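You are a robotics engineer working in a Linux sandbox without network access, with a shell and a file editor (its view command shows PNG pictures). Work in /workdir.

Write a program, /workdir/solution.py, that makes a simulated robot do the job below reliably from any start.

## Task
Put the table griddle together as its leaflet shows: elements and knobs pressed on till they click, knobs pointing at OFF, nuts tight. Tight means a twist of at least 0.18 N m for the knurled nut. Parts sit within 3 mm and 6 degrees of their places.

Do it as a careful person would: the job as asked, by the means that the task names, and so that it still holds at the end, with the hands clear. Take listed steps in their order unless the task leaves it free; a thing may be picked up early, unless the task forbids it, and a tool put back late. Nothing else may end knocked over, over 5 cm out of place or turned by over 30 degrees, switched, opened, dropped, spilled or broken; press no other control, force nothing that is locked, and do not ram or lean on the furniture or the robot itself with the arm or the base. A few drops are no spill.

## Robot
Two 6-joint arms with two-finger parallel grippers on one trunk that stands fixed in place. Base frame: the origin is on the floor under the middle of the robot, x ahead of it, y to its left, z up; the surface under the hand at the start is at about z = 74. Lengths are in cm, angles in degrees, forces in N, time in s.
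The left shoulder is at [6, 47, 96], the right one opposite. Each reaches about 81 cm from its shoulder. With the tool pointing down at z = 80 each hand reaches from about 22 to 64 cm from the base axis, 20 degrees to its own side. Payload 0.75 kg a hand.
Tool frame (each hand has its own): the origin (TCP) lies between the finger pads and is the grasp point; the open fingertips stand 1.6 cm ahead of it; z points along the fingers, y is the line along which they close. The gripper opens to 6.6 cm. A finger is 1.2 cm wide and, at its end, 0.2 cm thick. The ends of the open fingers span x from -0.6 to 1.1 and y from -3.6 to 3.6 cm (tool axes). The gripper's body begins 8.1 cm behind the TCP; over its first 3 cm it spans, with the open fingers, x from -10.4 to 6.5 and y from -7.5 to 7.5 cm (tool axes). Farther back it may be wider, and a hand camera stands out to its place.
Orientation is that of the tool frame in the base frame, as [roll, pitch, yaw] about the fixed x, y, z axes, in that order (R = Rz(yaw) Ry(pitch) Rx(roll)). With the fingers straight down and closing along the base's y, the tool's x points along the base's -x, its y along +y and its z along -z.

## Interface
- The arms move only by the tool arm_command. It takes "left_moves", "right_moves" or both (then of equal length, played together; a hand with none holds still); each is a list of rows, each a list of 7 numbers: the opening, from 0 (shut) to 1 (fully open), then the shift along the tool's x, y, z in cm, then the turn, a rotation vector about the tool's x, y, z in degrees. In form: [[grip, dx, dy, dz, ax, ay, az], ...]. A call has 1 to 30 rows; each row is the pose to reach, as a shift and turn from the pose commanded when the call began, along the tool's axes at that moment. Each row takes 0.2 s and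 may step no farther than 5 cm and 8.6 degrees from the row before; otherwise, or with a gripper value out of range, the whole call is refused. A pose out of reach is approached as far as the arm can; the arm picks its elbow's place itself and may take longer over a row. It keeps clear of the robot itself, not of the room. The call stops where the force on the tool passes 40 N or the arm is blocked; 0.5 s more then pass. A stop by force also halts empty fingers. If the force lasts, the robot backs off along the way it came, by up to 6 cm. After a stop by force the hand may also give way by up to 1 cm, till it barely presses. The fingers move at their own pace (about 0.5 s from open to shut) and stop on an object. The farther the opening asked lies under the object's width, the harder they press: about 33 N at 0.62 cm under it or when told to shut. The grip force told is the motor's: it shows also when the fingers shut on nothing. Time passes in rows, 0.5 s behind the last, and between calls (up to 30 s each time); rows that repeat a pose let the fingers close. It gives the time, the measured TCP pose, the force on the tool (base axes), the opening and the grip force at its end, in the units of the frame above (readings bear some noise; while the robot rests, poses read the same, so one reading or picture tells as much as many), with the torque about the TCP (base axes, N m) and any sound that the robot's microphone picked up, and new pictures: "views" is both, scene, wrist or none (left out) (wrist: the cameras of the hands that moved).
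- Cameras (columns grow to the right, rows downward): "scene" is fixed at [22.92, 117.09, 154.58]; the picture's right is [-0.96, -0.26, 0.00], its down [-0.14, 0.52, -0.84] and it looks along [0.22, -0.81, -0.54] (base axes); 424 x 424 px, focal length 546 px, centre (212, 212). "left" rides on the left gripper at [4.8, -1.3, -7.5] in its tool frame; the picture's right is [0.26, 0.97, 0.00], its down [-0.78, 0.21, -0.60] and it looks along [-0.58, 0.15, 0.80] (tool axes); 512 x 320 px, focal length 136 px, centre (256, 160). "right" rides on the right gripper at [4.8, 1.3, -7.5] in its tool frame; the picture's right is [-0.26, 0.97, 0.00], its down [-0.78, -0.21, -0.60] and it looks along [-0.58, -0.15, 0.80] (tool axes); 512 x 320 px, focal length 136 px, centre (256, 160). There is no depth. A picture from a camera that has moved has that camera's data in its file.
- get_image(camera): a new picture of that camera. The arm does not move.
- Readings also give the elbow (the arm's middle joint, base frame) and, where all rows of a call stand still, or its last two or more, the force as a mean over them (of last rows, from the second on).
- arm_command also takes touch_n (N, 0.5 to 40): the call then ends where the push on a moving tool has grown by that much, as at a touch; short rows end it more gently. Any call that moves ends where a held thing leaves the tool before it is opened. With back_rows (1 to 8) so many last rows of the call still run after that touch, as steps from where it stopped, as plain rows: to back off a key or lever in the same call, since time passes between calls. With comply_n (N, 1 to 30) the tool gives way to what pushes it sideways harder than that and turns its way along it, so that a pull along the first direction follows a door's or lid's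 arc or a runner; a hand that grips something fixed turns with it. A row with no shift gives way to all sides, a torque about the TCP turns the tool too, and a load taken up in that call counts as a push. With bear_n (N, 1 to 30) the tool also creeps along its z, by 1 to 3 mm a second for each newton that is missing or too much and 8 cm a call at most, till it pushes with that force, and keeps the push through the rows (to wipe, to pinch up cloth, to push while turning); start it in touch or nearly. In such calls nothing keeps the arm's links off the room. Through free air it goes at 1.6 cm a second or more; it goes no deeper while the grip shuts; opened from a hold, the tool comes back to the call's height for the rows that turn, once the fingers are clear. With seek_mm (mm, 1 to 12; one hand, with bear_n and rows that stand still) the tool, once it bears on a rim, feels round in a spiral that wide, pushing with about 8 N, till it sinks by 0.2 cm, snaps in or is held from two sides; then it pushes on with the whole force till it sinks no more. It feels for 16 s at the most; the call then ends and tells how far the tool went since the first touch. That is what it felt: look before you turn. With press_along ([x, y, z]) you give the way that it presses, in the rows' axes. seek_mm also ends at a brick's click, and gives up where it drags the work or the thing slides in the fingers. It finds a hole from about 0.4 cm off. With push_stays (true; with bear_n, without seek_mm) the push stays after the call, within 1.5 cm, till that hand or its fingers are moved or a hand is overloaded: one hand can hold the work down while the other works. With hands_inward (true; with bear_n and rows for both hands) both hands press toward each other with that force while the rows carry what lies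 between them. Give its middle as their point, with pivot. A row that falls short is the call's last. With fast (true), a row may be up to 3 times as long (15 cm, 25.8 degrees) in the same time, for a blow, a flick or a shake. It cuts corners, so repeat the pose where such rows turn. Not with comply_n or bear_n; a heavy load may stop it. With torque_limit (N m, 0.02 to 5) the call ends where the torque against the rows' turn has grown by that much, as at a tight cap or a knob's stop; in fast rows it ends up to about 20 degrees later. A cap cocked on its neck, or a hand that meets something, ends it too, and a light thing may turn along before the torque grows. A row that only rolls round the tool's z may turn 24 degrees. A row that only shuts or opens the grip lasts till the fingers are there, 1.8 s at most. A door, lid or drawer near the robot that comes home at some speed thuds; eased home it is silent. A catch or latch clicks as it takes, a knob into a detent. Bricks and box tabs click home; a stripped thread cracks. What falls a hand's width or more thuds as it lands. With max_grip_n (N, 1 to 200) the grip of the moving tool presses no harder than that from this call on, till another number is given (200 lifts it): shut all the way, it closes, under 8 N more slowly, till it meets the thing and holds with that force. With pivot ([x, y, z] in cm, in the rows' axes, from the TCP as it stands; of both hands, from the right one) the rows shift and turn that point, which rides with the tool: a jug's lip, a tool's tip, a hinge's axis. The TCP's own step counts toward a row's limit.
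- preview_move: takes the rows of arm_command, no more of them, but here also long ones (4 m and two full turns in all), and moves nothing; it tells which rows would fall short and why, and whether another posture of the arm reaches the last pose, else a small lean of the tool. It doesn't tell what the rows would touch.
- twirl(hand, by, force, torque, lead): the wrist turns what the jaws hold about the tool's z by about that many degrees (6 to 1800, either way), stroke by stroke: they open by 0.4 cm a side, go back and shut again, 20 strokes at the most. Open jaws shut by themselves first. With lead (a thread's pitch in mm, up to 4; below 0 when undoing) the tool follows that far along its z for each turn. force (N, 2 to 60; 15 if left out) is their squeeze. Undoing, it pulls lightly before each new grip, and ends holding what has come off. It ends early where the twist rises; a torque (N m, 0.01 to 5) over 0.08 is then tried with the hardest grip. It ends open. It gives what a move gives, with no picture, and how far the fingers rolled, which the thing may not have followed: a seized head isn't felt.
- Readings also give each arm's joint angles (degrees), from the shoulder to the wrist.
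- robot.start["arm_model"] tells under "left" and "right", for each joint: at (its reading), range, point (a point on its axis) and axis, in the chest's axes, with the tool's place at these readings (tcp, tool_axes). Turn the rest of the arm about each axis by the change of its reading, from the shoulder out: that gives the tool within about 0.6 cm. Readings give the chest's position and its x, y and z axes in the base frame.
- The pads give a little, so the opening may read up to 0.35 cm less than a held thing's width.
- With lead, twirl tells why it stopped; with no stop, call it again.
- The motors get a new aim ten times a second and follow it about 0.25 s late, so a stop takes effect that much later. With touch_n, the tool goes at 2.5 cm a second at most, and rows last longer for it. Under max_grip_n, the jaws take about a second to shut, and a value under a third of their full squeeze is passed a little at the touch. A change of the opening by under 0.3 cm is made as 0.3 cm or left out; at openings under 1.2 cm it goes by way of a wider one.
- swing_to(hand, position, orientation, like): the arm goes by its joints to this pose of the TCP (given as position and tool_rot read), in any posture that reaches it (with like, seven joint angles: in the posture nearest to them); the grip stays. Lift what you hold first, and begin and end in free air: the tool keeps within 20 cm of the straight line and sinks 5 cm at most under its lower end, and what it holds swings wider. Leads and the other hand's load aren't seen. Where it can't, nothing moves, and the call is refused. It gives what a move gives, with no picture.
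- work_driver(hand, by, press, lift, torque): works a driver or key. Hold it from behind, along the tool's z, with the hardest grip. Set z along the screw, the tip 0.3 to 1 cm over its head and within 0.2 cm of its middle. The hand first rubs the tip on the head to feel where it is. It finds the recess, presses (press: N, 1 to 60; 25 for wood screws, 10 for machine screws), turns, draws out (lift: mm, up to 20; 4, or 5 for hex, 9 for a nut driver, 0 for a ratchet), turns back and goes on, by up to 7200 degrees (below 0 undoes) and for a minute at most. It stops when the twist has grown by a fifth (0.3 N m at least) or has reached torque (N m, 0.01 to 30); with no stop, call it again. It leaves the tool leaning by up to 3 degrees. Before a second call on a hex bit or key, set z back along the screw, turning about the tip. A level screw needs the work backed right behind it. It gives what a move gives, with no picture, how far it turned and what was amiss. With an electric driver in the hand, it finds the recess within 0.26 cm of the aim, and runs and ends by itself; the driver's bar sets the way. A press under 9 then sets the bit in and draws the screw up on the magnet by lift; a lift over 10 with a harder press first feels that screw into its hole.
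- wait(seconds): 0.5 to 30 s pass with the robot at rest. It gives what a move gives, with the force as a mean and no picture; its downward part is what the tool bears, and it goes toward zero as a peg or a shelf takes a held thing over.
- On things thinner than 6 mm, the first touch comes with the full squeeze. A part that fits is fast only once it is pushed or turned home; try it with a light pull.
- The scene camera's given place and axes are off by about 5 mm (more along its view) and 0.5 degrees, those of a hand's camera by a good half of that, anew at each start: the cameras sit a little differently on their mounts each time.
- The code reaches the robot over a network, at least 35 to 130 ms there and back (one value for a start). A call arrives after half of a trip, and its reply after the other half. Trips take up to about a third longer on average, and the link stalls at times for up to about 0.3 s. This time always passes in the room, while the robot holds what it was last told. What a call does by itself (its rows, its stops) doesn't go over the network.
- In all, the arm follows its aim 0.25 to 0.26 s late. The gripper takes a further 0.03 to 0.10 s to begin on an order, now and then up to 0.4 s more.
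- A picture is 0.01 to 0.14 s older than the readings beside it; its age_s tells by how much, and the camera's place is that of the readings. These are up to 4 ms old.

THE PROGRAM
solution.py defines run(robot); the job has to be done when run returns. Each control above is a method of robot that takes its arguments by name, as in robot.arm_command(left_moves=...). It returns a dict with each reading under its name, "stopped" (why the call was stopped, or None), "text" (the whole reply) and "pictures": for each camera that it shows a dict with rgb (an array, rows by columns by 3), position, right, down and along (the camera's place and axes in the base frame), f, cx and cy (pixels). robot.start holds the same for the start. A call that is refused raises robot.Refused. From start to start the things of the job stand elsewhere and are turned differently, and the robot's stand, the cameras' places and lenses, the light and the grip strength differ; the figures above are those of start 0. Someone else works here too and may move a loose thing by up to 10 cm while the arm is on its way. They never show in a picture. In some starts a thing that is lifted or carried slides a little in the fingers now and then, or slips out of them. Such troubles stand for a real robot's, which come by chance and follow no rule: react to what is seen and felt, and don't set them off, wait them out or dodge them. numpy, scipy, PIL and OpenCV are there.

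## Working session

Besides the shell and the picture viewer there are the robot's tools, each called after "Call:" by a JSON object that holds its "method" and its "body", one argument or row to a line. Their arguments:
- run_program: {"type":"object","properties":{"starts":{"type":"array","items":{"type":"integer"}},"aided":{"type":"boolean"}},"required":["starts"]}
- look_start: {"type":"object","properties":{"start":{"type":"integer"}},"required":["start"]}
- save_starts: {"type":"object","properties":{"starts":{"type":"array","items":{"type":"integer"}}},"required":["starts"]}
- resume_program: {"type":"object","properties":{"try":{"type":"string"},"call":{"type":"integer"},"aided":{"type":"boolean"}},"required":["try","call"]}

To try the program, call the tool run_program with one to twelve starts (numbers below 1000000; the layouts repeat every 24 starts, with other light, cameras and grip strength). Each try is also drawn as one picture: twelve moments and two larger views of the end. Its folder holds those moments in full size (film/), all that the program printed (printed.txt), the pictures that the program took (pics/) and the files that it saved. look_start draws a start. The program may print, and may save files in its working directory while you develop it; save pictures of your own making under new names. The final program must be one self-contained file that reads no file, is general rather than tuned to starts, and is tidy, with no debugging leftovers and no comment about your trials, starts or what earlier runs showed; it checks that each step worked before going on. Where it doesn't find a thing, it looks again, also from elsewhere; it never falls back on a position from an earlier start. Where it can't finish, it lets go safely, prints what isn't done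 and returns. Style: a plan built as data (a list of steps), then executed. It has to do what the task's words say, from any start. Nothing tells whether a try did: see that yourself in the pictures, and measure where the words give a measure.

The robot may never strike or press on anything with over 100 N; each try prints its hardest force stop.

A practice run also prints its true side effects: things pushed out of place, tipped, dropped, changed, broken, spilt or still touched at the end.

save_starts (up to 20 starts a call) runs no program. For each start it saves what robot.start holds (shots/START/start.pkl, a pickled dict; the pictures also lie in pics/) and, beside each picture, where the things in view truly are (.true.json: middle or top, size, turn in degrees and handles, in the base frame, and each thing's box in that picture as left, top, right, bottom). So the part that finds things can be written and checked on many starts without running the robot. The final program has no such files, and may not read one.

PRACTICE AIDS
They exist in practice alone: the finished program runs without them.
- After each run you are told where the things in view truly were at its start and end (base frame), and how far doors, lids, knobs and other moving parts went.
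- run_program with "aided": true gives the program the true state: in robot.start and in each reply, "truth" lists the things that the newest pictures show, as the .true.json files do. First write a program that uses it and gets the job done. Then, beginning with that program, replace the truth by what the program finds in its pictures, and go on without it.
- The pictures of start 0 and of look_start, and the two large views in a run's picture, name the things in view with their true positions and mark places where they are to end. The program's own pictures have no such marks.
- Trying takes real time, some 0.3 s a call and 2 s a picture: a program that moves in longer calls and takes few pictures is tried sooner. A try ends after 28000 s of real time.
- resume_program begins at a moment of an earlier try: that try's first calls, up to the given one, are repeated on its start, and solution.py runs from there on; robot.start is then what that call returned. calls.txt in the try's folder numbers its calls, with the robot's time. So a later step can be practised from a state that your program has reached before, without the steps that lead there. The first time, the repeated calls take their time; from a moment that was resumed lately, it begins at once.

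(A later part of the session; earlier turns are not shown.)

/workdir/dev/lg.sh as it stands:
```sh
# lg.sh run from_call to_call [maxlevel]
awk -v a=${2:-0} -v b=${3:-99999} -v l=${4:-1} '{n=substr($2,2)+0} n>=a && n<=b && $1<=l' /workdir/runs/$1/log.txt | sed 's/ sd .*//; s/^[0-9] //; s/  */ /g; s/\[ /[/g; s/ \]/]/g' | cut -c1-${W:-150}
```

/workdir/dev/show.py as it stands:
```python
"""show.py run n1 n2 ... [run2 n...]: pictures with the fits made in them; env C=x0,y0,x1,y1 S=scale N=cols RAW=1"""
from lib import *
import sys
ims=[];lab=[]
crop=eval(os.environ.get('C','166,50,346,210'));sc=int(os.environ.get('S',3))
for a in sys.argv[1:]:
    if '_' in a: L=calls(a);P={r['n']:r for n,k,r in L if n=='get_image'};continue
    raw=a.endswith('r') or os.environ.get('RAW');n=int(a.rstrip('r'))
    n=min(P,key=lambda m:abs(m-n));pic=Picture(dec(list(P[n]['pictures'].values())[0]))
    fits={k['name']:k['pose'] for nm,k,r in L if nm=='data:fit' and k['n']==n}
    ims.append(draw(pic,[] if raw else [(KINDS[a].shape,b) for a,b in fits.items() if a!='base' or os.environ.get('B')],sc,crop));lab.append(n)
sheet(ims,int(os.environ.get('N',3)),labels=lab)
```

View /workdir/v/a.png

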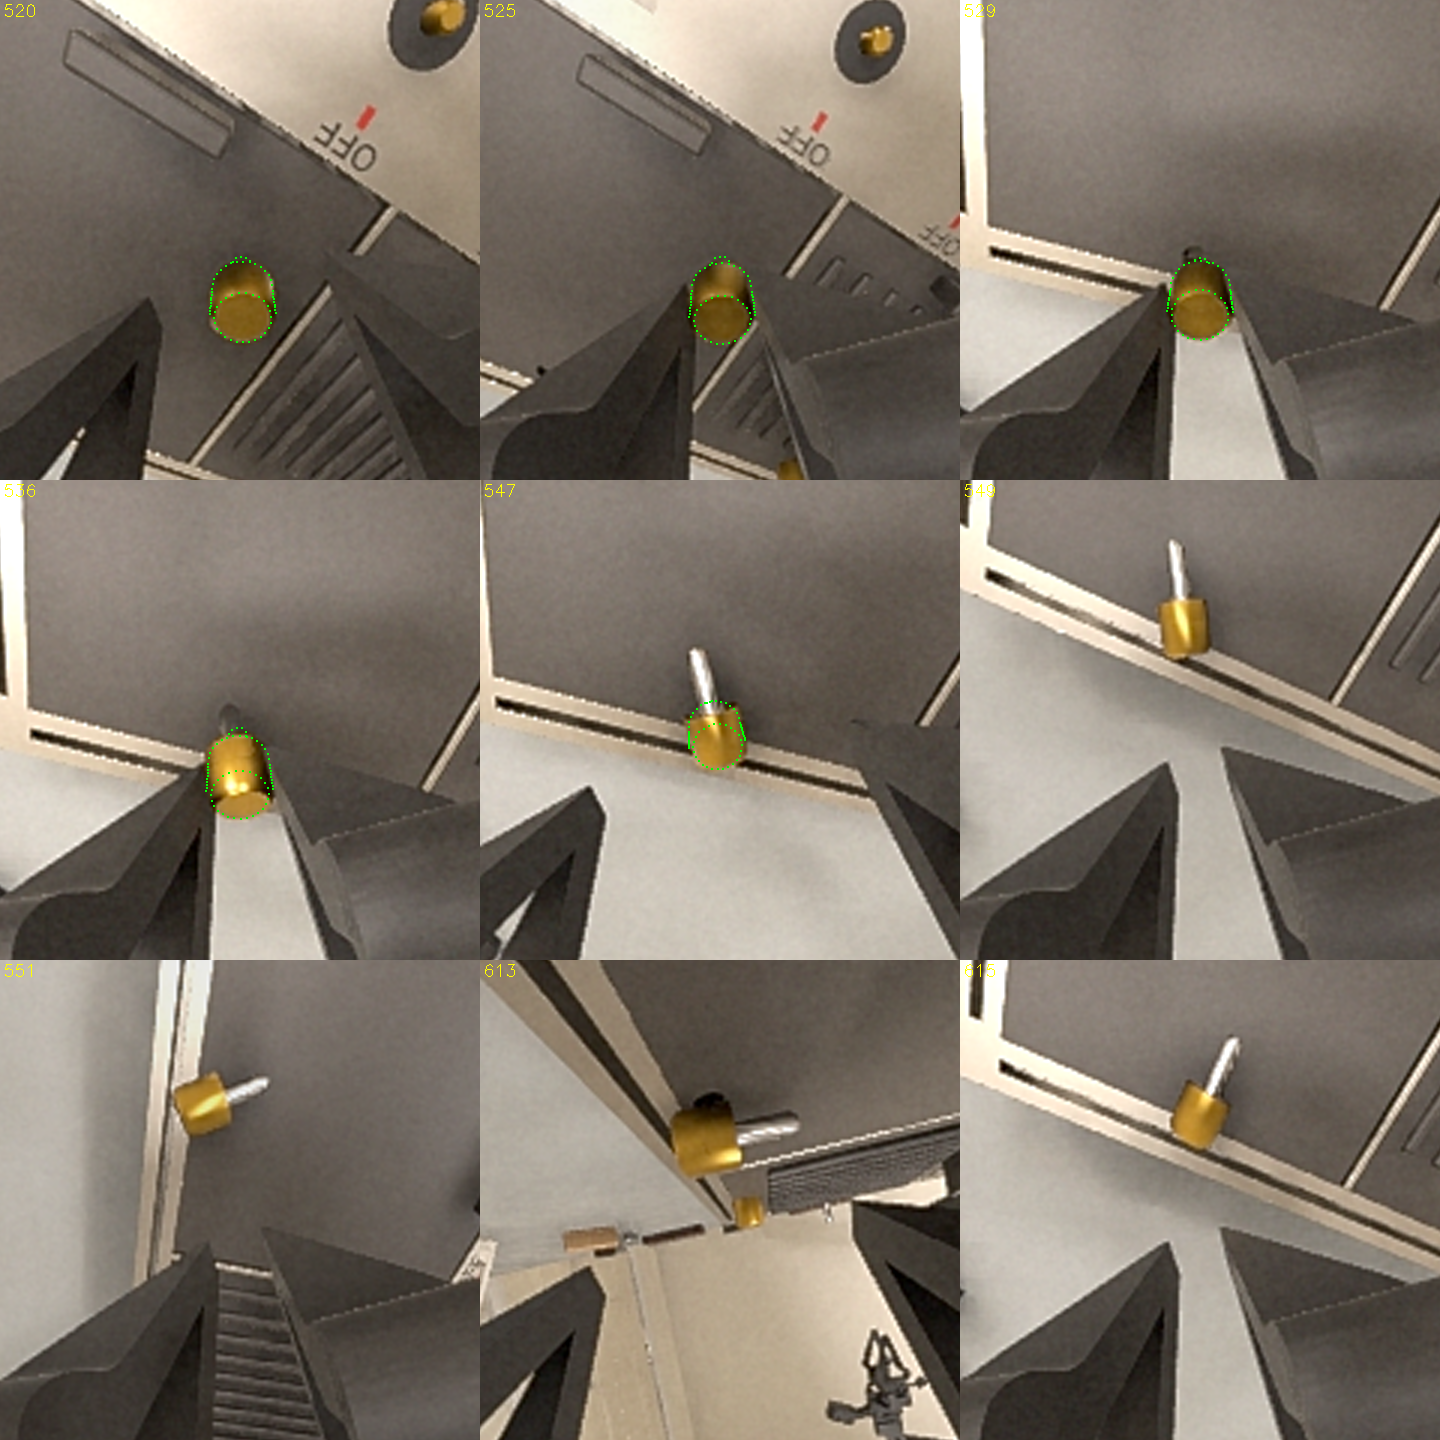

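```bash
cd /workdir/dev; wc -l src/*; W=170 sh lg.sh 040_start91 940 1018 1
```

```text
   105 src/a_geometry.py
   111 src/b_shape.py
    67 src/c_hand.py
   161 src/c_parts.py
   353 src/d_vision.py
   111 src/e_kinematics.py
   286 src/f_arm.py
   142 src/g_kinds.py
   230 src/h_world.py
   217 src/i_planner.py
   233 src/j_survey.py
   295 src/k_skills.py
   507 src/l_fitter.py
    56 src/m_plan.py
  2874 total
[940 1812s] peck 3 offset [0.08 0.1] at [0.07 -0.02 1.31 -0.84 -0.28 0.17] sunk 0.09 of 0.56
[941 1816s] peck 4 offset [-0.14 -0.03] at [-0.27 0.06 1.28 -0.63 -0.03 -0.09] sunk 0.12 of 0.54
[944 1822s] peck 5 offset [0.14 -0.09] at [-0.11 -0.06 0.76 -0.3 0.28 0.05] sunk 0.64 of 0.52
[946 1827s] sink 3 [-0.07 -0.1 -0.11 -0.11 0.02 -0.4] drop 0 [0.1 0.5 4.7]
[951 1832s] CHECK grease cup seated 0.87 astray 0.88 share 0.66 [0.02 -0.12 -0.07] [0.56 0.37 0.33] True
[951 1832s] == step 20 cpu 102.84
[951 1832s] choose 0.06 [(1.1, 'left'), (0.9, 'left'), (2.0, 'left')]
[951 1832s] pick knob left [31.25 22.13 74.] lean 12.0 skew None opening 2.2 [-37.44 24.83 119.42 -20.05 37.42 -67.78]
[957 1845s] gripped 0.88 of 0.9 [-0.05 0.06 -0.18 -0.01 -0.08 0.09]
[960 1850s] SAID arm_command stopped in row 11 (left hand): the held thing left the tool; the commanded pose is now the measured one []
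[960 1850s] TROUBLE the arm stopped (stopped in row 11 (left hand): the held thing left the tool; the commanded pose is now the measured one)
[975 1878s] examine [(0.55, 40.1, 12.8, 77.3, 0), (0.5, 40.3, 12.8, 75.9, 9), (0.44, 39.8, 12.6, 79.5, 0), (0.44, 40.0, 12.7, 77.2, 12)]
[975 1878s] FOUND knob [40.07 12.85 76.23] 0.03 
[975 1878s] choose 0.06 [(1.1, 'left'), (inf, None), (2.0, 'left')]
[975 1878s] pick knob left [66.18 44.85 74.] lean 18.0 skew None opening 2.2 [-3.42 52.24 64.81 3.99 44.39 -10.8]
[981 1892s] gripped 0.88 of 0.9 [0.27 0.05 0.04 0.02 0.17 0.14]
[986 1904s] SLID True 0.66 0.79 1.85 [-0.02 0.06 0.37 -0.13 -1.32 -0.5]
[989 1911s] peck 0 offset [0. 0.] at [0.03 0.02 0.21 0.19 -0.17 0.23] sunk 0.69 of 0.62
[990 1912s] press 10 [0.02 0. 0.16] [-0.9 1.6 12.4]
[991 1914s] SAID arm_command ['heard: snap']
[991 1914s] press 16 [0.04 -0.02 0.03] [0.8 -1. 16.3]
[996 1918s] CHECK knob seated 0.8 astray 0.79 share 1.0 [-0. 0.05 0.04] [-0.66 0.49 -0.25] True
[996 1918s] == step 21 cpu 111.26
[996 1918s] choose 0.1 [(2.0, 'left'), (inf, None)]
[996 1918s] pick knob left [66.32 27.79 74.] lean 18.0 skew None opening 4.43 [-17.31 59.47 50.17 -3.13 51.59 10.26]
[1003 1934s] gripped 3.07 of 3.13 [0.06 0.02 0.12 -0.08 0.18 0.04]
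[1011 1950s] peck 0 offset [0. 0.] at [-0.01 -0.04 0.12 0.1 0.14 -0.13] sunk 0.78 of 0.62
[1012 1952s] SAID arm_command ['heard: snap']
[1012 1952s] press 10 [-0. -0.03 0.06] [0.2 1.4 17.8]
[1017 1957s] CHECK knob seated 0.84 astray 0.85 share 1.0 [0.05 -0. 0.03] [0.57 0.39 0.56] True
[1017 1957s] == step 22 cpu 112.54
[1017 1957s] choose 0.07 [(inf, None), (inf, None)]
[1017 1957s] STOPPED no grip takes the knob to its place
```

```bash
cd /workdir/dev; grep -n "knob" ../runs/040_start91/*.txt | grep -v printed | head; ls ../runs/040_start91/ ; N=2 python show.py 040_start91 975 974
```

```text
../runs/040_start91/log.txt:14:2 [71 89s] candidates knob [(0.81, 34.4, 13.3), (0.76, 41.6, 19.2), (0.8, 34.2, 20.4), (0.3, 71.2, -2.4)]
../runs/040_start91/log.txt:22:3 [71 89s] clear [('pin block', 16.1), ('knob', 8.1)]
../runs/040_start91/log.txt:23:3 [71 89s] clear [('pin block', 16.1), ('knob', 5.6)]
../runs/040_start91/log.txt:24:3 [71 89s] clear [('pin block', 16.1), ('knob', 11.9), ('lock pin', 6.7)]
../runs/040_start91/log.txt:25:3 [71 89s] clear [('pin block', 16.1), ('knob', 11.9)]
../runs/040_start91/log.txt:77:1 [91 150s] clear [('pin block', 16.1), ('knob', 8.1)]
../runs/040_start91/log.txt:78:0 [91 150s] pick knob left [34.39 13.24 74.  ] lean 12.0 skew None opening 2.2 [-44.92  35.6   97.31 -16.39  48.26 107.41]
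../runs/040_start91/log.txt:79:2 [93 155s] measure knob q 0.82 share 1.0 surprise 0.66 [-0.16 -0.03  0.03 -0.14  0.18  0.53] sd [0.01 0.03 0.06 0.37 0.32 0.6 ]
../runs/040_start91/log.txt:81:2 [95 158s] measure knob q 0.78 share 1.0 surprise 0.73 [-0.    0.01  0.04 -0.18  0.15 -0.06] sd [0.01 0.03 0.04 0.36 0.3  0.48]
../runs/040_start91/log.txt:84:2 [99 163s] measure knob q 0.77 share 0.39 surprise 1.81 [-0.01 -0.04  0.02 -1.77  0.16  1.33] sd [0.01 0.03 0.05 0.83 0.59 0.69]
calls.pkl
calls.txt
film
film.png
log.txt
pics
printed.txt
solution.py
state_1.pkl
state_10.pkl
state_11.pkl
state_12.pkl
state_13.pkl
state_14.pkl
state_15.pkl
state_16.pkl
state_17.pkl
state_18.pkl
state_19.pkl
state_2.pkl
state_20.pkl
state_21.pkl
state_22.pkl
state_3.pkl
state_4.pkl
state_5.pkl
state_6.pkl
state_7.pkl
state_8.pkl
state_9.pkl
```

```bash
cd /workdir/dev; cat src/g_kinds.py src/i_planner.py
```

```text
# --------------------------------------------------------------------------------------
# The kinds of things: how each is recognised, gripped and fitted.
# --------------------------------------------------------------------------------------

ANY = (-9, 9)
SLACK, TIGHT = 1.3, 0.6  # how much wider than a thing the fingers open: as a rule, and where room is short


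@dataclass
class Grip:
    """The tool's pose in a thing's frame. A skewed grip turns the thing square as it closes."""
    pose: np.ndarray
    width: float
    cost: float = 0.0
    slack: float = SLACK
    unskewed: "Grip" = None

    def skewed(self, axis, angle, slack):
        """This grip, turned about an axis through its bite."""
        point = carry(self.pose, BITE)
        pose = shift(*point) @ turn(*angle * axis) @ shift(*-point) @ self.pose
        return Grip(pose, self.width, self.cost + abs(angle) / 6, self.slack + slack, self) if angle else self

    def square(self):
        return self.unskewed or self

    @property
    def opening(self):
        return min(self.width + self.slack, OPEN)


@dataclass(eq=False)
class Kind:
    shape: Shape
    period: float = 360.0       # the turn after which it looks the same; 0 if it is round
    sure: float = 0.55          # a fit of this quality leaves no doubt
    tints: tuple = (ANY,) * 3   # the ranges of its tint
    bites: tuple = ()           # x, y, height of the fingertips, yaw, width, cost
    lean: float = 48.0          # how far the tool may lean in a grip
    entry: float = 0.0          # how far above its seat it first meets the base
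    play: float = 0.08          # how far off it may be and still go in
    rim: float = 0.0            # how far above its seat the fingertips have to stay
    fixing: str = "lay"         # lay, slot, click or screw
    leeway: float = 0.33        # how far off its seat a picture may show it
    bulk: float = 1.0           # how hard it is to find a spot to set it down
    snug: tuple = ()            # a force that squares it against a wall of its seat
    rub: tuple = ()             # a force that slides it along its seat, in case one end lies on the rim
    pats: tuple = ()            # like the bites, for pressing it home with the fingertips
    toppled: tuple = ()         # the postures in which it may lie after a fall, with their bites, if any

    @property
    def bed(self):
        """How far it has to sink at its seat's mouth to show that it is going in."""
        return 0.33 if self.fixing == "screw" else min(0.7 * self.entry, 0.62)

    def yaws(self):
        return np.arange(0, 360, self.period or 20)

    def drop(self, grip_pose):
        """How far above its seat the fingers have to let go of it."""
        return max(self.rim - carry(grip_pose, TIPS)[:, 2].min(), 0)

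    def postures(self):
        return [np.eye(4)] + [posture for posture, _ in self.toppled]

    def grips(self, skews=(0,), posture=0):
        """The grips for one of its postures."""
        grips, is_round, lying = [], not self.period and not posture, self.postures()[posture]
        bite = BITE * (0.2 if self.fixing == "screw" else 1, 1, 1)
        for (x, y, height, yaw, width, cost), side, lean in itertools.product(
                self.toppled[posture - 1][1] if posture else self.bites, self.yaws() if is_round else (0, 180),
                np.arange(-self.lean, self.lean + 1, 6)):
            pose = flat_pose(x, y, 0, yaw + side) @ turn(y=lean) @ DOWN @ shift(*-bite)
            pose = inverse(lying) @ raised(pose, height - carry(pose, TIPS)[:, 2].min())
            grip = Grip(pose, width, cost + (lean / 24) ** 2)
            for skew in (0,) if is_round else skews:
                slack = width / np.cos(skew * RAD) - width + 2.2 * abs(np.tan(skew * RAD))
                grips.append(grip.skewed(lying[2, :3], skew, slack))
        return grips


def on_side(middle, height, yaw=0):
    """The posture of a thing that lies with its top toward x. Middle is how far up it the origin is put."""
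    return shift(-middle, 0, height / 2) @ turn(y=90) @ turn(z=yaw)


def rest_shape():
    shape = slab_shape(3.5, 0.7, 1.17, step=0.2)
    shape.samples[shape.samples[:, 2] > 1.16, 7] = LIT
    return shape


def plate_kind(ribbed):
    return Kind(plate_shape(ribbed), 360, 0.58, ((-9, -0.1), ANY, ANY),
                [(0, -5.69, 0.95, 0, 0.6, 0)], 42, DECK - LEDGE, leeway=0.28, bulk=6, snug=(0, -6, 0))


def guard_kind(half):
    return Kind(guard_shape(half), 180, 0.5, lean=36, entry=DECK - GROOVE, fixing="slot", leeway=1.2, bulk=20,
                bites=[(x, 0, 4.6, 0, 0.27, abs(x) / 4) for x in (0, -3, 3)])


KINDS = {
    "base": Kind(base_shape()),
    "leaflet": Kind(leaflet_shape(), bulk=20),
    "rack": Kind(rack_shape(), 360, 0.47, bulk=20),
    "flat plate": plate_kind(False),
    "ribbed plate": plate_kind(True),
    "heating element": Kind(element_shape(), 360, 0.62, ((-9, 0), ANY, ANY),
                            [(0, 0.1, 0.45, 90, 3.6, 0)], 42, 0.65, 0.06, fixing="click", bulk=6,
                            pats=[(0, 0, 1.47, yaw, 0, 0) for yaw in (0, 45, 90, 135)]),
    "side handle": Kind(slab_shape(1.7, 4.8, 1.4, DARK, (-3.2, 0, 3.2)), 180, 0.56,
                        ((-9, -0.2), (0.12, 9), ANY),
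                        [(0, y, 0.75, 90, 3.4, abs(y)) for y in (0, -2.5, 2.5)], 48, 2.5, 0.06, 1.45,
                        pats=[(0, 0, 1.4, 0, 4.0, 0), (0, 0, 1.4, 90, 2.0, 3)], toppled=[(on_side(0.7, 3.4), [])]),
    "grease cup": Kind(cup_shape(), 180, 0.56, ((-9, -0.2), ANY, ANY),
                       [(0, 0, 1.75, 0, 3.4, 0.7), (0, 0, 1.75, 90, 5.2, 0)], 42, DECK - WELL,
                       toppled=[(on_side(1.4, 3.4, 90), [(0.9, 0, 1.2, 0, 5.2, 0)]),
                                (on_side(1.4, 5.2), [(0.9, 0, 2.1, 0, 3.4, 0)])]),
    "pin block": Kind(slab_shape(1.38, 3.2, 2.1, EITHER, (-2, 2), DARK), 180, 0.6,
                      ((-0.4, 0.5), (0.1, 9), (0.15, 9)),
                      [(0, y, 0.9, 90, 2.76, abs(y) / 2) for y in (0, -1.5, 1.5)],
                      toppled=[(on_side(1.05, 2.76), [])]),
    "ceramic rest": Kind(rest_shape(), 180, 0.6, ((0.12, 9), (-0.12, 0.12), (-0.15, 0.15)),
                         [(x, 0, 0.65, 0, 1.4, abs(x) / 2) for x in (0, -2, 2)], 48, 0.6, 0.12, 0.62,
                         leeway=0.28, bulk=1.5, rub=(5, 0, 0), toppled=[(on_side(0.585, 1.4, 90), [])]),
    "knob": Kind(knob_shape(), 360, 0.53, ((-9, -0.3), ANY, ANY),
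                 [(0, 0, 1.2, 90, 0.9, 0), (0, 0, 1.2, 0, 3.13, 0.7)], 42, 0.9, 0.06, fixing="click",
                 pats=[(0, 0, 2.35, 90, 0, 0)]),
    "lock pin": Kind(pin_shape(), 0, 0.57, (ANY, ANY, (0.2, 9)),
                     [(0, 0, 2.05, 0, 1.56, 0)], 48, 1.7, rim=1.75,
                     toppled=[(on_side(2.6, 1.56), [(0, 0, 0.2, 0, 1.56, 0)]), (shift(z=3.15) @ DOWN, [])]),
    "knurled nut": Kind(nut_shape(), 0, 0.52, (ANY, (-0.2, 0.2), (-0.25, 0.25)),
                        [(0, 0, 0.35, 0, 2.54, 0)], 48, 1.1, 0.06, fixing="screw",
                        toppled=[(on_side(0.65, 2.5), [(0.35, 0, 0.45, 0, 2.54, 0)])]),
    "short guard": guard_kind(6.0),
    "long guard": guard_kind(12.5),
}

# What the table holds besides the base and the guards in their rack; one plate is ribbed.
INVENTORY = {"rack": 1, "flat plate": 2, "heating element": 2, "side handle": 2, "grease cup": 1,
             "pin block": 1, "ceramic rest": 2, "knob": 3, "lock pin": 2, "knurled nut": 2}
# --------------------------------------------------------------------------------------
# Choosing arms, grips and places. Costs are infinite where something can't be done.
# --------------------------------------------------------------------------------------

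SKEWS = (0, -14, 14, -28, 28, -42, 42, -55, 55)
HOP_COST, SLIDE_COST = 5.0, 5.0


@dataclass
class Choice:
    """A way to take a thing: straight to its goal, or first to a spot on the way."""
    cost: float = np.inf
    arm: Arm = None
    grip: Grip = None
    spot: np.ndarray = None


def reach_costs(arm, tools):
    farther = tools.copy()
    farther[..., :3, 3] += 0.4 * unit((tools[..., :3, 3] - SHOULDERS[arm.hand]) * LEVEL)
    joints = arm.joints_at(farther)
    margin = np.minimum(joint_margin(joints), arm.margin(raised(tools, 5)))
    margin[tools[..., 2, 2] > -0.55] = 0
    near = (margin > 0) & (tools[..., 0, 3] - 12 * tools[..., 0, 2] < 32)
    margin[near] = np.minimum(margin[near], 12 * (trunk_gap(arm.hand, joints[near]) - 0.9))
    cost = 4 * np.exp(-np.abs(margin) / 5) + (joints[..., 5] / 220) ** 2
    for pose in arm.mishaps:
        cost += 3 * (np.abs((tools - pose) * (5, 5, 5, 0.5)).max(axis=(-1, -2)) < 1)
    return np.where(margin > 0, cost, np.inf)


def crowding(relief, tools, opening, give):
    """How much the fingers are hemmed in. Give is how deep they may seem to reach into something."""
    inside, near, close = (relief.depth(tools, finger_points(opening), margin) for margin in (-0.25, 0.25, 1.0))
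    blocked = (inside > give) | (relief.depth(tools, BODY_POINTS, 1.0) > -0.5)
    return np.where(blocked, np.inf, 4 * np.clip(near, 0, 2) + np.clip(close, 0, 2))


def grip_costs(arm, poses, grips, relief=None, seated=False):
    """What each grip costs with the thing at each pose. At a seat, the fingers hardly open."""
    tools = np.asarray(poses)[:, None] @ np.array([grip.pose for grip in grips])
    costs = reach_costs(arm, tools)
    openings = np.array([grip.width + 0.2 if seated else grip.opening for grip in grips])
    for opening in set(openings) if relief else ():
        chosen = np.isfinite(costs) & (openings == opening)
        costs[chosen] += crowding(relief, tools[chosen], opening, 0.3 * seated) * (0.15 if seated else 1.0)
    return costs


class Goal:
    """Where a thing is to go, and what each arm's grips cost there."""

    def __init__(self, arms, kind, pose, relief, yaws=None):
        self.relief, self.options = relief, {}
        grips = [grip for grip in kind.grips() if kind.fixing != "screw" or grip.pose[2, 2] < -0.999]
        self.poses = np.array([raised(pose, kind.drop(grips[0].pose)) @ turn(z=yaw) for yaw in yaws or kind.yaws()])
        upright = len(grips)
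        if kind.fixing != "screw":
            grips += [grip for posture in range(len(kind.toppled)) for grip in kind.grips(posture=posture + 1)]
        for arm in arms:
            costs = grip_costs(arm, self.poses, grips, relief, True).min(axis=0)
            costs += [grip.cost for grip in grips]
            best = [k for rank, k in enumerate(np.argsort(costs))
                    if np.isfinite(costs[k]) and (rank < 40 or k >= upright)]
            if best:
                self.options[arm] = [grips[k] for k in best], costs[best]

    def from_poses(self, poses, relief):
        """The best choice for taking the thing here from each of some poses."""
        choices = [Choice()] * len(poses)
        for arm, (grips, there) in self.options.items():
            for k, costs in enumerate(grip_costs(arm, poses, grips, relief) + there):
                if costs.min() < choices[k].cost:
                    choices[k] = Choice(costs.min(), arm, grips[costs.argmin()])
        return choices


def free_spots(world, thing, relief, posture):
    """Poses at which a thing can be set down: on the table, or on the flat plate once it is in."""
    rng = np.random.default_rng(0)
    outline = carry(posture, thing.kind.shape.samples[::2, :3]) * LEVEL
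    spots = np.array([flat_pose(x, y, TABLE, rng.uniform(0, 360))
                      for x in np.arange(23, 72, 1.2) for y in np.arange(-56, 56, 1.2)])
    spots = spots[world.in_work_area(carry(spots, outline), 1.8).all(axis=1)
                  & (relief.depth(spots, outline, 2.25) < 0.05)]
    flat, ribbed = (world.named(name)[0] for name in ("flat plate", "ribbed plate"))
    if flat.seat is not None:
        upper = np.array([flat.pose @ flat_pose(x, y, DECK - LEDGE, rng.uniform(0, 360))
                          for x in np.arange(-5, 5.1, 0.25) for y in np.arange(-3, 4.1, 0.7)])
        spots = np.concatenate([spots, upper[~ribbed.covers(carry(upper, outline), 0).any(axis=1)
                                             & (relief.depth(upper, outline, 1.0) < 0.5)]])
    return spots @ posture


def cramped_grips(thing):
    """Grips for a thing that has come to lie where room is short: narrow, shallow, or across its slant."""
    grips = [Grip(shift(*higher * thing.pose[2, :3]) @ grip.pose, grip.width, grip.cost + 8 + 10 * higher, TIGHT)
             for grip in thing.kind.grips(posture=thing.lie) for higher in (0, 0.25) if thing.home is not None]
    rolls = range(-36, 37, 12) if thing.posture is None else (0,)
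    return [grip.skewed(np.cross(grip.pose[:3, 1], thing.kind.postures()[thing.lie][2, :3]), roll, abs(roll) / 80)
            for grip in grips for roll in rolls]


def choose_hop(arms, world, thing, goal, ghosts=()):
    """The best way to set a thing down where it is easier to take on. Ghosts keep places free."""
    present = world.relief(thing)
    future = Relief([other for other in world.things if other is not thing] + list(ghosts))
    grips, best = thing.kind.grips(SKEWS, thing.lie) + cramped_grips(thing), Choice()
    places = np.concatenate([free_spots(world, thing, future, thing.kind.postures()[k]) for k in {0, thing.lie}])
    for arm in arms if grips else ():
        here = grip_costs(arm, [thing.pose], grips, present)[0] + [grip.cost for grip in grips]
        usable = [k for k in np.argsort(here) if here[k] < here.min() + 8]
        usable = usable[:10] + usable[10::len(usable) // 40 + 1]
        spots = places
        for relief in (None, future) if usable and len(spots) else ():
            onward = np.array([choice.cost for choice in goal.from_poses(spots, relief)])
            apart = np.linalg.norm(spots[:, :2, 3] - goal.poses[0, :2, 3], axis=1)
            way = np.linalg.norm(spots[:, :2, 3] - thing.pose[:2, 3], axis=1)
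            onward = np.minimum(onward, 30 + 0.3 * apart) + 0.015 * (way + apart)
            costs = grip_costs(arm, spots, [grips[k].square() for k in usable], relief)
            costs += here[usable] + onward[:, None]
            spot, grip = np.unravel_index(costs.argmin(), costs.shape)
            if relief and costs.min() + HOP_COST < best.cost:
                best = Choice(costs.min() + HOP_COST, arm, grips[usable[grip]], spots[spot])
            spots = spots[np.argsort(costs.min(axis=1))[:60]]
    return best


def slide_path(start, end, step=2.5):
    """Poses of the base on its way over the table; its ends move by a step at most."""
    swing, way = wrap(yaw_of(end) - yaw_of(start)), (end - start)[:2, 3]
    count = int((norm(way) + abs(swing) * RAD * 14) / step) + 1
    return [flat_pose(*(start[:2, 3] + part * way), start[2, 3], yaw_of(start) + part * swing)
            for part in np.linspace(0, 1, count + 1)[1:]]


def in_the_way(world, end):
    """The things that the base would hit, or leave no room to grip, on its way to a pose."""
    backs = np.array([inverse(pose) for pose in slide_path(world.base.pose, end, 4)])
    body = np.array([(14.1, 9.85, 0), (17.55, 4.75, MIDDLE)])
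    found = []
    for thing in world.things[1:]:
        if thing.seat is not None or norm((thing.pose - end)[:2, 3]) > 42:
            continue
        checks = [(carry(backs @ thing.pose, thing.kind.shape.samples[::4, :3]), 1.2)]
        for x, y, _, yaw, width, _ in thing.kind.bites[:1] if thing.home is None else ():
            fingers = np.outer((-0.5, 0.5), (0, width if thing.kind.period else 0, 0))
            checks.append((carry(backs[-1] @ thing.pose @ flat_pose(x, y, 0, yaw), fingers), 2.9))
        if any(((np.abs(points[..., :1]) < body[:, 0] + margin)
                & (np.abs(points[..., 1:2] - body[:, 2]) < body[:, 1] + margin)).any() for points, margin in checks):
            found.append(thing)
    return found


@cache
def stands(facing):
    """A grid of poses for the base, near the robot."""
    return np.array([flat_pose(x, y, TABLE, 90 * facing + yaw) for x in np.arange(33, 52, 1.2)
                     for y in np.arange(-12, 9, 1.5) for yaw in range(-30, 31, 5)])


@dataclass(eq=False)
class Seat:
    """Where a part belongs, in the base's frame."""
    name: str
    pose: np.ndarray

    @cache
    def grips(self):
        """The easy grips for which there is room at the seat."""
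        kind, base = KINDS[self.name], Thing("base", shift(50, 0, TABLE))
        grips = [grip for grip in kind.grips() if grip.cost < (0.01 if kind.fixing == "screw" else 3.5)]
        tools = np.array([raised(base.pose @ self.pose @ grip.pose, kind.drop(grip.pose)) for grip in grips])
        room = np.isfinite(crowding(Relief([base]), tools, grips[0].width + 0.2, 0.3))
        return list(itertools.compress(grips, room))[::1 if kind.period else 3]

    def reach(self, arm, poses):
        """What it costs an arm to get here, with the base at each of some poses."""
        return (grip_costs(arm, poses @ self.pose, self.grips()) + [grip.cost for grip in self.grips()]).min(axis=1)

    @cache
    def reach_at_stands(self, arm, facing):
        return self.reach(arm, stands(facing))

    def costs(self, arms, world, facing):
        """What it costs to bring a part here with the base where it is, and at each of the stands."""
        by_arm = []
        for arm in arms:
            away = min(norm((thing.pose[:3, 3] - SHOULDERS[arm.hand])[:2]) for thing in world.loose(self.name))
            by_arm.append(np.r_[self.reach(arm, world.base.pose[None]), self.reach_at_stands(arm, facing)]
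                          + (away > 68) * KINDS[self.name].bulk * HOP_COST)
        return np.minimum(np.min(by_arm, axis=0), 200)


def work_poses(arms, world, stages):
    """Where the base could stand for the first stage, and where for the last: the best first, no two alike."""
    facing, corners = np.sign(world.base.pose[1, 0]), [(x, y, 0) for x in (-14.1, 14.1) for y in (-9.85, 9.85)]
    poses = np.r_[[world.base.pose], stands(facing)]
    usable = np.r_[True, world.in_work_area(carry(poses[1:], corners), 0.5).all(axis=1)]
    poses = poses[usable]
    costs, *earlier = (sum(seat.costs(arms, world, facing)[usable] for seat in seats) for seats in stages[::-1])
    last = costs.argmin()
    for slides, more in enumerate(earlier, 1):
        costs = more + np.minimum(costs, costs.min() + SLIDE_COST * slides)
    costs[1:] += SLIDE_COST
    waiting, given = [(costs[0], 0, [])], []
    for k in 1 + np.argsort(costs[1:]):
        while waiting and waiting[0][0] <= costs[k]:
            cost, best, bulky = heapq.heappop(waiting)
            ends = carry(poses[best], corners)
            if not any(bulky == other and np.abs(ends - there).max() < 4 for there, other in given):
                given.append((ends, bulky))
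                note(1, "work pose", poses[best][:2, 3], yaw_of(poses[best]), cost, costs[best], costs.min(), costs[0])  #D
                yield poses[best], poses[last if stages[1:] else best]
        things = in_the_way(world, poses[k])
        heapq.heappush(waiting, (costs[k] + sum(0.6 * thing.kind.bulk ** 2 for thing in things), k,
                                 [thing for thing in things if thing.kind.bulk > 2]))
```

```bash
cd /workdir/dev; cat src/k_skills.py
```

```text
# --------------------------------------------------------------------------------------
# Handling the things.
# --------------------------------------------------------------------------------------

FINE = spread(0.15, 0.15, 0.12, 0.4, 0.4, 1.5)
ASTRAY = spread(0.4, 0.4, 0.3, 4, 4, 4)
LENGTHWISE = spread(1.5, 0, 0, 0, 0, 0)
PERCHED = LENGTHWISE + spread(0, 0.05, 0.4, 3, 2.5, 0.2)
IN_HAND = spread(0.1, 0.05, 0.08, 0.7, 1.8, 1.0)
SLID = spread(0.55, 0.06, 0.4, 1.0, 8, 1.2)


class Handler(Surveyor):
    """Picks things up and sets them down."""

    def shows(self, picture, thing, doubt):
        """Whether a picture shows a thing near its pose; if so, the pose is updated from it."""
        fit = self.world.fit(picture, thing, doubt, thing.resting_pose)
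        _pose, thing.pose = thing.pose, thing.resting_pose; logfit(self, picture, thing, doubt, fit); thing.pose = _pose  #D
        seen = fit.quality > thing.kind.sure - 0.08
        if seen:
            self.world.put(thing, picture.pose @ fit.pose)
        return seen

    def measure(self, picture, thing, doubt):
        if not self.shows(picture, thing, doubt):
            raise Missing(thing)

    def measure_load(self, arm, picture):
        """Updates how the thing in a hand lies between the fingers; it may have slid."""
        thing, bite = arm.load, inverse(arm.gripped) @ shift(*BITE)
        if arm.width < EMPTY:
            raise Trouble(f"the {thing.name} slipped out of the fingers")
        thing.pose = arm.pose @ arm.gripped
        clamped = np.diag([1, 1, 1, 0.03, 1, 0.03]) if thing.kind.fixing == "slot" else 1
        near, far = (self.world.fit(picture, thing, moved_spread(bite, doubt * clamped)) for doubt in (IN_HAND, SLID))
        change = to_twist(inverse(near.pose @ bite) @ far.pose @ bite)
        slid = (far.quality > max(near.quality + 0.1, thing.kind.sure) and far.surprise < 3.8
                and change @ np.linalg.solve(IN_HAND, change) > 9)
        if far.quality > near.quality + 0.07: note(1, "SLID", slid, near.quality, far.quality, far.surprise, change)  #D
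        fit = far if slid else near
        logfit(self, picture, thing, moved_spread(bite, SLID if slid else IN_HAND), fit)  #D
        if fit.quality > thing.kind.sure - 0.12 and fit.surprise < 3.8:
            arm.held = inverse(arm.pose) @ picture.pose @ fit.pose
        if slid:
            arm.gripped = arm.held

    def absent(self, pictures, point, radius):
        """The loose things near a point that the pictures should show, but don't."""
        found = []
        for thing in self.world.things:
            if (thing.posture is not None and thing.kind.bites and "guard" not in thing.name
                    and norm((thing.pose[:3, 3] - point)[:2]) < radius):
                fits = [self.world.fit(picture, thing, ROUGH) for picture in pictures]
                note(2, "roll call", thing.name, [(round(f.quality, 2), round(float(f.share), 2), round(norm(f.pose[:3, 3]))) for f in fits])  #D
                if max(fit.share for fit in fits) > 0.7 and max(fit.quality for fit in fits) < 0.33:
                    found.append(thing)
        return found

    def pick(self, thing, arm, grip):
        note(0, "pick", thing.name, arm.hand, thing.pose[:3, 3], "lean", 180 - tilt_of(grip.pose), "skew", grip.unskewed and to_twist(inverse(grip.unskewed.pose) @ grip.pose)[3:], "opening", grip.opening, arm.joints_at(thing.pose @ grip.pose))  #D
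        wide = max(grip.opening, 4.5)
        clear = self.lift_needed(arm, thing.pose @ grip.pose, wide, 0.6)
        self.travel(arm, raised(thing.pose @ grip.pose, clear + 3), wide)
        self.measure(arm.picture(), thing, ASTRAY if thing.posture is None and thing.kind.fixing != "slot" else ROUGH)
        arm.mishaps.append(thing.pose @ grip.pose)
        if arm.margin(thing.pose @ grip.pose) < 0:
            raise Trouble(f"the {thing.name} is out of this grip's reach")
        arm.approach(raised(thing.pose @ grip.pose, clear))
        self.measure(arm.picture(), thing, FINE)
        arm.opening = grip.opening
        arm.arrive(thing.pose @ grip.pose, max(clear - 0.4, 0))
        arm.grip(0)
        note(1, "gripped", arm.width, "of", grip.width, to_twist(inverse(arm.pose) @ thing.pose @ grip.pose))  #D
        if arm.width < EMPTY:
            self.world.phantoms.append(Thing(thing.name, thing.pose))
        if not -0.27 < arm.width - grip.width < (0.9 if grip.unskewed else 0.45) or arm.width < EMPTY:
            raise Trouble(f"the fingers missed the {thing.name}")
        astray = to_twist(inverse(arm.pose) @ thing.pose @ grip.pose) * (1, 0, 1, 0, 1, 0)
        taken = grip if arm.width > grip.width + 0.15 else grip.square()
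        arm.held = arm.gripped = from_twist(astray) @ inverse(taken.pose)
        arm.load, arm.origin, arm.clicked = thing, arm.pose @ arm.held, False
        if thing.home is None:
            thing.home = thing.resting_pose
        thing.seat = thing.posture = None
        arm.move(raised(arm.pose, 2.5), speed=4)
        self.measure_load(arm, arm.picture())
        arm.mishaps.pop()

    def let_go(self, arm, slack=1.2):
        """Stops pushing, opens the fingers and lifts them clear."""
        if arm.load:
            arm.load.pose = arm.pose @ arm.held
        arm.relax()
        arm.grip(arm.width + slack)
        arm.load = None
        arm.move(raised(arm.pose, self.lift_needed(arm, arm.pose, arm.opening, 1.5)), speed=6)

    def set_down(self, arm, pose):
        thing = arm.load
        note(0, "set down", thing.name, pose[:3, 3], yaw_of(pose))  #D
        self.travel(arm, raised(pose, 3.5) @ inverse(arm.held))
        picture = arm.picture()
        self.measure_load(arm, picture)
        for other in self.absent([picture], pose[:3, 3], 13) if pose is not arm.origin else ():
            raise Missing(other)
        arm.land(pose @ inverse(arm.held), arm.held[:3, 3])
        note(1, "landed", (arm.pose @ arm.held - pose)[:3, 3])  #D
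        if (arm.pose @ arm.held - pose)[2, 3] > 0.7:
            arm.mishaps.append(arm.pose)
            if pose is arm.origin:
                arm.origin = None
            raise Occupied(pose[:3, 3])
        self.let_go(arm)
        posture = thing.kind.postures()[thing.lie]
        thing.posture = raised(posture, pose[2, 3] - posture[2, 3] - TABLE)
        arm.grip(OPEN)
        self.measure(arm.picture(), thing, FINE * 4)

    def empty_hands(self):
        """Sets down what the hands hold, where it came from if that can be, and lifts them clear."""
        for arm in self.arms:
            if arm.load:
                arm.grip(0)
            if arm.load and arm.width > EMPTY:
                arm.move(raised(arm.pose, 3), speed=4)
                self.world.settle()
                relief = self.world.relief(arm.load)
                spots = list(free_spots(self.world, arm.load, relief, arm.load.kind.postures()[arm.load.lie]))
                if (arm.origin is not None and tilt_of(arm.origin) < 5
                        and not self.world.base.covers(arm.origin[:3, 3], 0)):
                    spots = [arm.origin]
                costs = grip_costs(arm, spots, [Grip(inverse(arm.held), arm.width)], relief)[:, 0]
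                costs += [0.05 * norm((spot - arm.pose)[:3, 3]) for spot in spots]
                self.set_down(arm, spots[costs.argmin()])
            elif arm.load or self.lift_needed(arm, arm.pose, arm.width, 0.5):
                self.let_go(arm)

    def examine(self, guesses):
        """Looks from nearby at some guesses for one spot, as they are and at a slant; returns the best."""
        looks, results = self.close_looks(max(guesses, key=lambda guess: guess.middle[2])), []
        for guess in guesses:
            slanted = Thing(guess.name, guess.pose, posture=None)
            results.append((self.world.judge(looks, guess), guess))
            results.append((self.world.judge_slanted(looks, slanted) - 0.06, slanted))
        note(1, "examine", [(round(float(q), 2), *t.middle.round(1).tolist(), round(tilt_of(t.pose))) for q, t in results])  #D
        for p in looks: keep("fit", n=p.n, name=guesses[0].name, pose=inverse(p.pose) @ max(results, key=lambda r: r[0])[1].pose)  #D
        return max(results, key=lambda result: result[0])

    def search(self, thing):
        """Looks for a thing around where it was last, and then all over the table."""
        world, point, pictures = self.world, np.r_[thing.pose[:2, 3], TABLE], []
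        near, far = self.nearest_first(point)
        on_base = world.base.covers(point, 8) and thing.kind.bites and "plate" not in thing.name
        levels = (0, FLOOR, BRACKET, DECK) if on_base else (0,)
        postures = [raised(posture, level) for level in levels for posture in thing.kind.postures()]
        world.things.remove(thing)
        try:
            for arm, roll in ((None, 0), (near, None), (far, None), (near, 70), (far, 70)):
                views = self.sweep(arm, roll) if arm else [
                    self.view(near, point + max(levels) / 2 * UP, 24, roll) for roll in (-50, 50)]
                pictures += world.mark_backdrop([picture for picture in views if picture], thing)
                view = TopView(pictures)
                found = [entry for posture in postures if pictures
                         for entry in world.candidates(view, thing.name, 1, posture, True)]
                guesses = [guess for quality, guess in sorted(found, key=lambda entry: -entry[0]) if quality > 0.28]
                for _ in range(3):
                    nearby = [guess for guess in guesses if norm((guess.middle - guesses[0].middle)[:2]) < 3]
                    guesses = [guess for guess in guesses if guess not in nearby]
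                    quality, best = self.examine(nearby) if nearby else (0, None)
                    if quality > thing.kind.sure and not any(
                            norm(twin.middle - best.middle) < 1.2 for twin in world.named(thing.name)):
                        thing.pose, thing.posture = best.pose, best.posture
                        note(0, "FOUND", thing.name, thing.pose[:3, 3], tilt_of(thing.pose), "slanted" if thing.posture is None else "")  #D
                        return
            raise Impasse(f"the {thing.name} was not found again")
        finally:
            world.things.append(thing)

    def tip_over(self, thing):
        """Rolls a thing over the edge it stands on, with a fingertip pressed on its top."""
        relief, bearing, options = self.world.relief(thing), np.arctan2(*thing.pose[1::-1, 2]) / RAD, []
        grips = Kind(None, bites=[(0, 0, 0, 90, 0, 0)], lean=30).grips()
        for arm, way in itertools.product(self.arms, range(0, 360, 45 if tilt_of(thing.pose) > 135 else 180)):
            frame = flat_pose(*thing.middle[:2], 0, bearing + way)
            x, _, z = carry(inverse(frame) @ thing.pose, thing.kind.shape.samples[:, :3]).T
            edge, touch = np.array([x.max(), 0, z.min()]), np.array([x[z > z.max() - 0.3].max() - 0.3, 0, z.max()])
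            arc = np.array([frame @ shift(*edge + carry(turn(y=angle), touch - edge)) for angle in range(0, 66, 5)])
            costs = grip_costs(arm, arc[[0, -1]], grips, relief, True).sum(axis=0) + [grip.cost for grip in grips]
            options.append((costs.min() + 3 * (way != 180), arm, arc @ grips[costs.argmin()].pose))
        cost, arm, arc = min(options, key=lambda option: option[0])
        note(0, "TIP OVER", thing.name, cost, arm.hand)  #D
        if np.isinf(cost):
            raise Impasse(f"the {thing.name} has fallen so that it can't be turned back")
        start, ways = inverse(thing.pose) @ arc[0], (arc - arc[0])[:, :3, 3]
        self.travel(arm, raised(arc[0], 3), 4.5)
        self.measure(arm.picture(), thing, ROUGH)
        arm.opening = 0
        arm.land(thing.pose @ start, BITE)
        arm.bear(3)
        arm.play([arm.aim + arm.steps(BITE, way) + arm.lean(3 * unit(ways[-1] * LEVEL)) for way in ways])
        arm.move(shift(*ways[-1] * LEVEL / 2) @ raised(arm.pose, 4), speed=6)

    def find_again(self, thing):
        """Finds out where a thing is now."""
        world = self.world
        if thing is world.base:
            world.put(thing, self.find_base(thing.pose[:3, 3]))
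            for picture in self.overview(thing.pose[:3, 3]):
                self.measure(picture, thing, ROUGH * 4)
        elif thing.posture is None and world.base.covers(thing.pose[:3, 3], 1):
            if world.judge_slanted(self.close_looks(thing), thing) < thing.kind.sure + 0.04:
                self.search(thing)
            else: note(0, "FOUND at once", thing.name, thing.pose[:3, 3], tilt_of(thing.pose))  #D
        elif "guard" in thing.name:
            rack = world.named("rack")[0]
            before = inverse(rack.pose)
            self.search(rack)
            for picture in filter(None, [self.side_view(self.nearest_first(rack.middle)[0], rack, 10)]):
                self.shows(picture, rack, ROUGH + LENGTHWISE)
            for other in world.things:
                if "guard" in other.name and other.seat is None:
                    other.pose, other.posture = rack.pose @ before @ other.pose, shift(z=RACK_FLOOR)
        else:
            self.search(thing)
        if thing.lie and not thing.kind.grips(posture=thing.lie):
            self.tip_over(thing)
            raise Missing(thing)

    def review(self, point):
        """Looks over the things around a point, and finds those again that have been moved."""
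        for thing in self.absent(self.overview(point), point, 32):
            self.find_again(thing)

    def persist(self, action, choose):
        """Repeats an action on what is chosen for it, until it reports that it is done."""
        doubtful, occupied = [], []
        for _ in range(12):
            try:
                while doubtful:
                    self.empty_hands()
                    self.find_again(doubtful[-1])
                    doubtful.pop()
                while occupied:
                    self.review(occupied.pop())
                self.world.settle()
                thing, choice = choose()
                doubtful = [thing]
                if action(thing, choice):
                    return
                doubtful = []
            except Impasse:
                raise
            except Trouble as trouble:
                note(0, "TROUBLE", trouble)  #D
                print("Trying again:", trouble)
                if isinstance(trouble, Missing) and trouble.thing not in doubtful:
                    doubtful.append(trouble.thing)
                if isinstance(trouble, Askew):
                    doubtful = []
                if isinstance(trouble, Occupied):
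                    occupied = [trouble.point]
        raise Impasse("it did not work in several tries")

    def choose(self, things, goal):
        """Of some things, the one to take to a goal, and how. Bulky ones near the robot go first."""
        things = [thing for thing in things if thing.posture is None] or things
        options = [(thing, goal.from_poses([thing.pose], self.world.relief(thing))[0]) for thing in things]
        least = min([costs[0] for _, costs in goal.options.values()], default=np.inf)
        if min(choice.cost for _, choice in options) > least + HOP_COST and "guard" not in things[0].name:
            options += [(thing, choose_hop(self.arms, self.world, thing, goal)) for thing in things]
        note(1, "choose", least, [(round(float(c.cost), 1), c.arm and c.arm.hand) for _, c in options])  #D
        thing, choice = min(options, key=lambda pair: pair[1].cost + 0.03 * pair[0].kind.bulk * pair[0].pose[0, 3])
        if not choice.arm or not goal.options:
            raise Impasse(f"no grip takes the {thing.name} to its place")
        return thing, choice

    def hop(self, thing, choice):
        self.pick(thing, choice.arm, choice.grip)
        self.set_down(choice.arm, choice.spot)
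        return True

    def bring(self, things, make_goal, finish):
        """Takes one of some things to a goal, by way of other spots where it must."""
        def action(thing, choice):
            if choice.spot is not None:
                return not self.hop(thing, choice)
            self.pick(thing, choice.arm, choice.grip)
            goal = make_goal()
            twin = grip_costs(choice.arm, goal.poses, [choice.grip], goal.relief, True).argmin()
            choice.arm.mishaps.append(goal.poses[twin] @ choice.grip.pose)
            finish(choice.arm, turn(z=thing.kind.yaws()[twin]))
            choice.arm.mishaps.pop()
            return True
        self.persist(action, lambda: self.choose(things, make_goal()))
```

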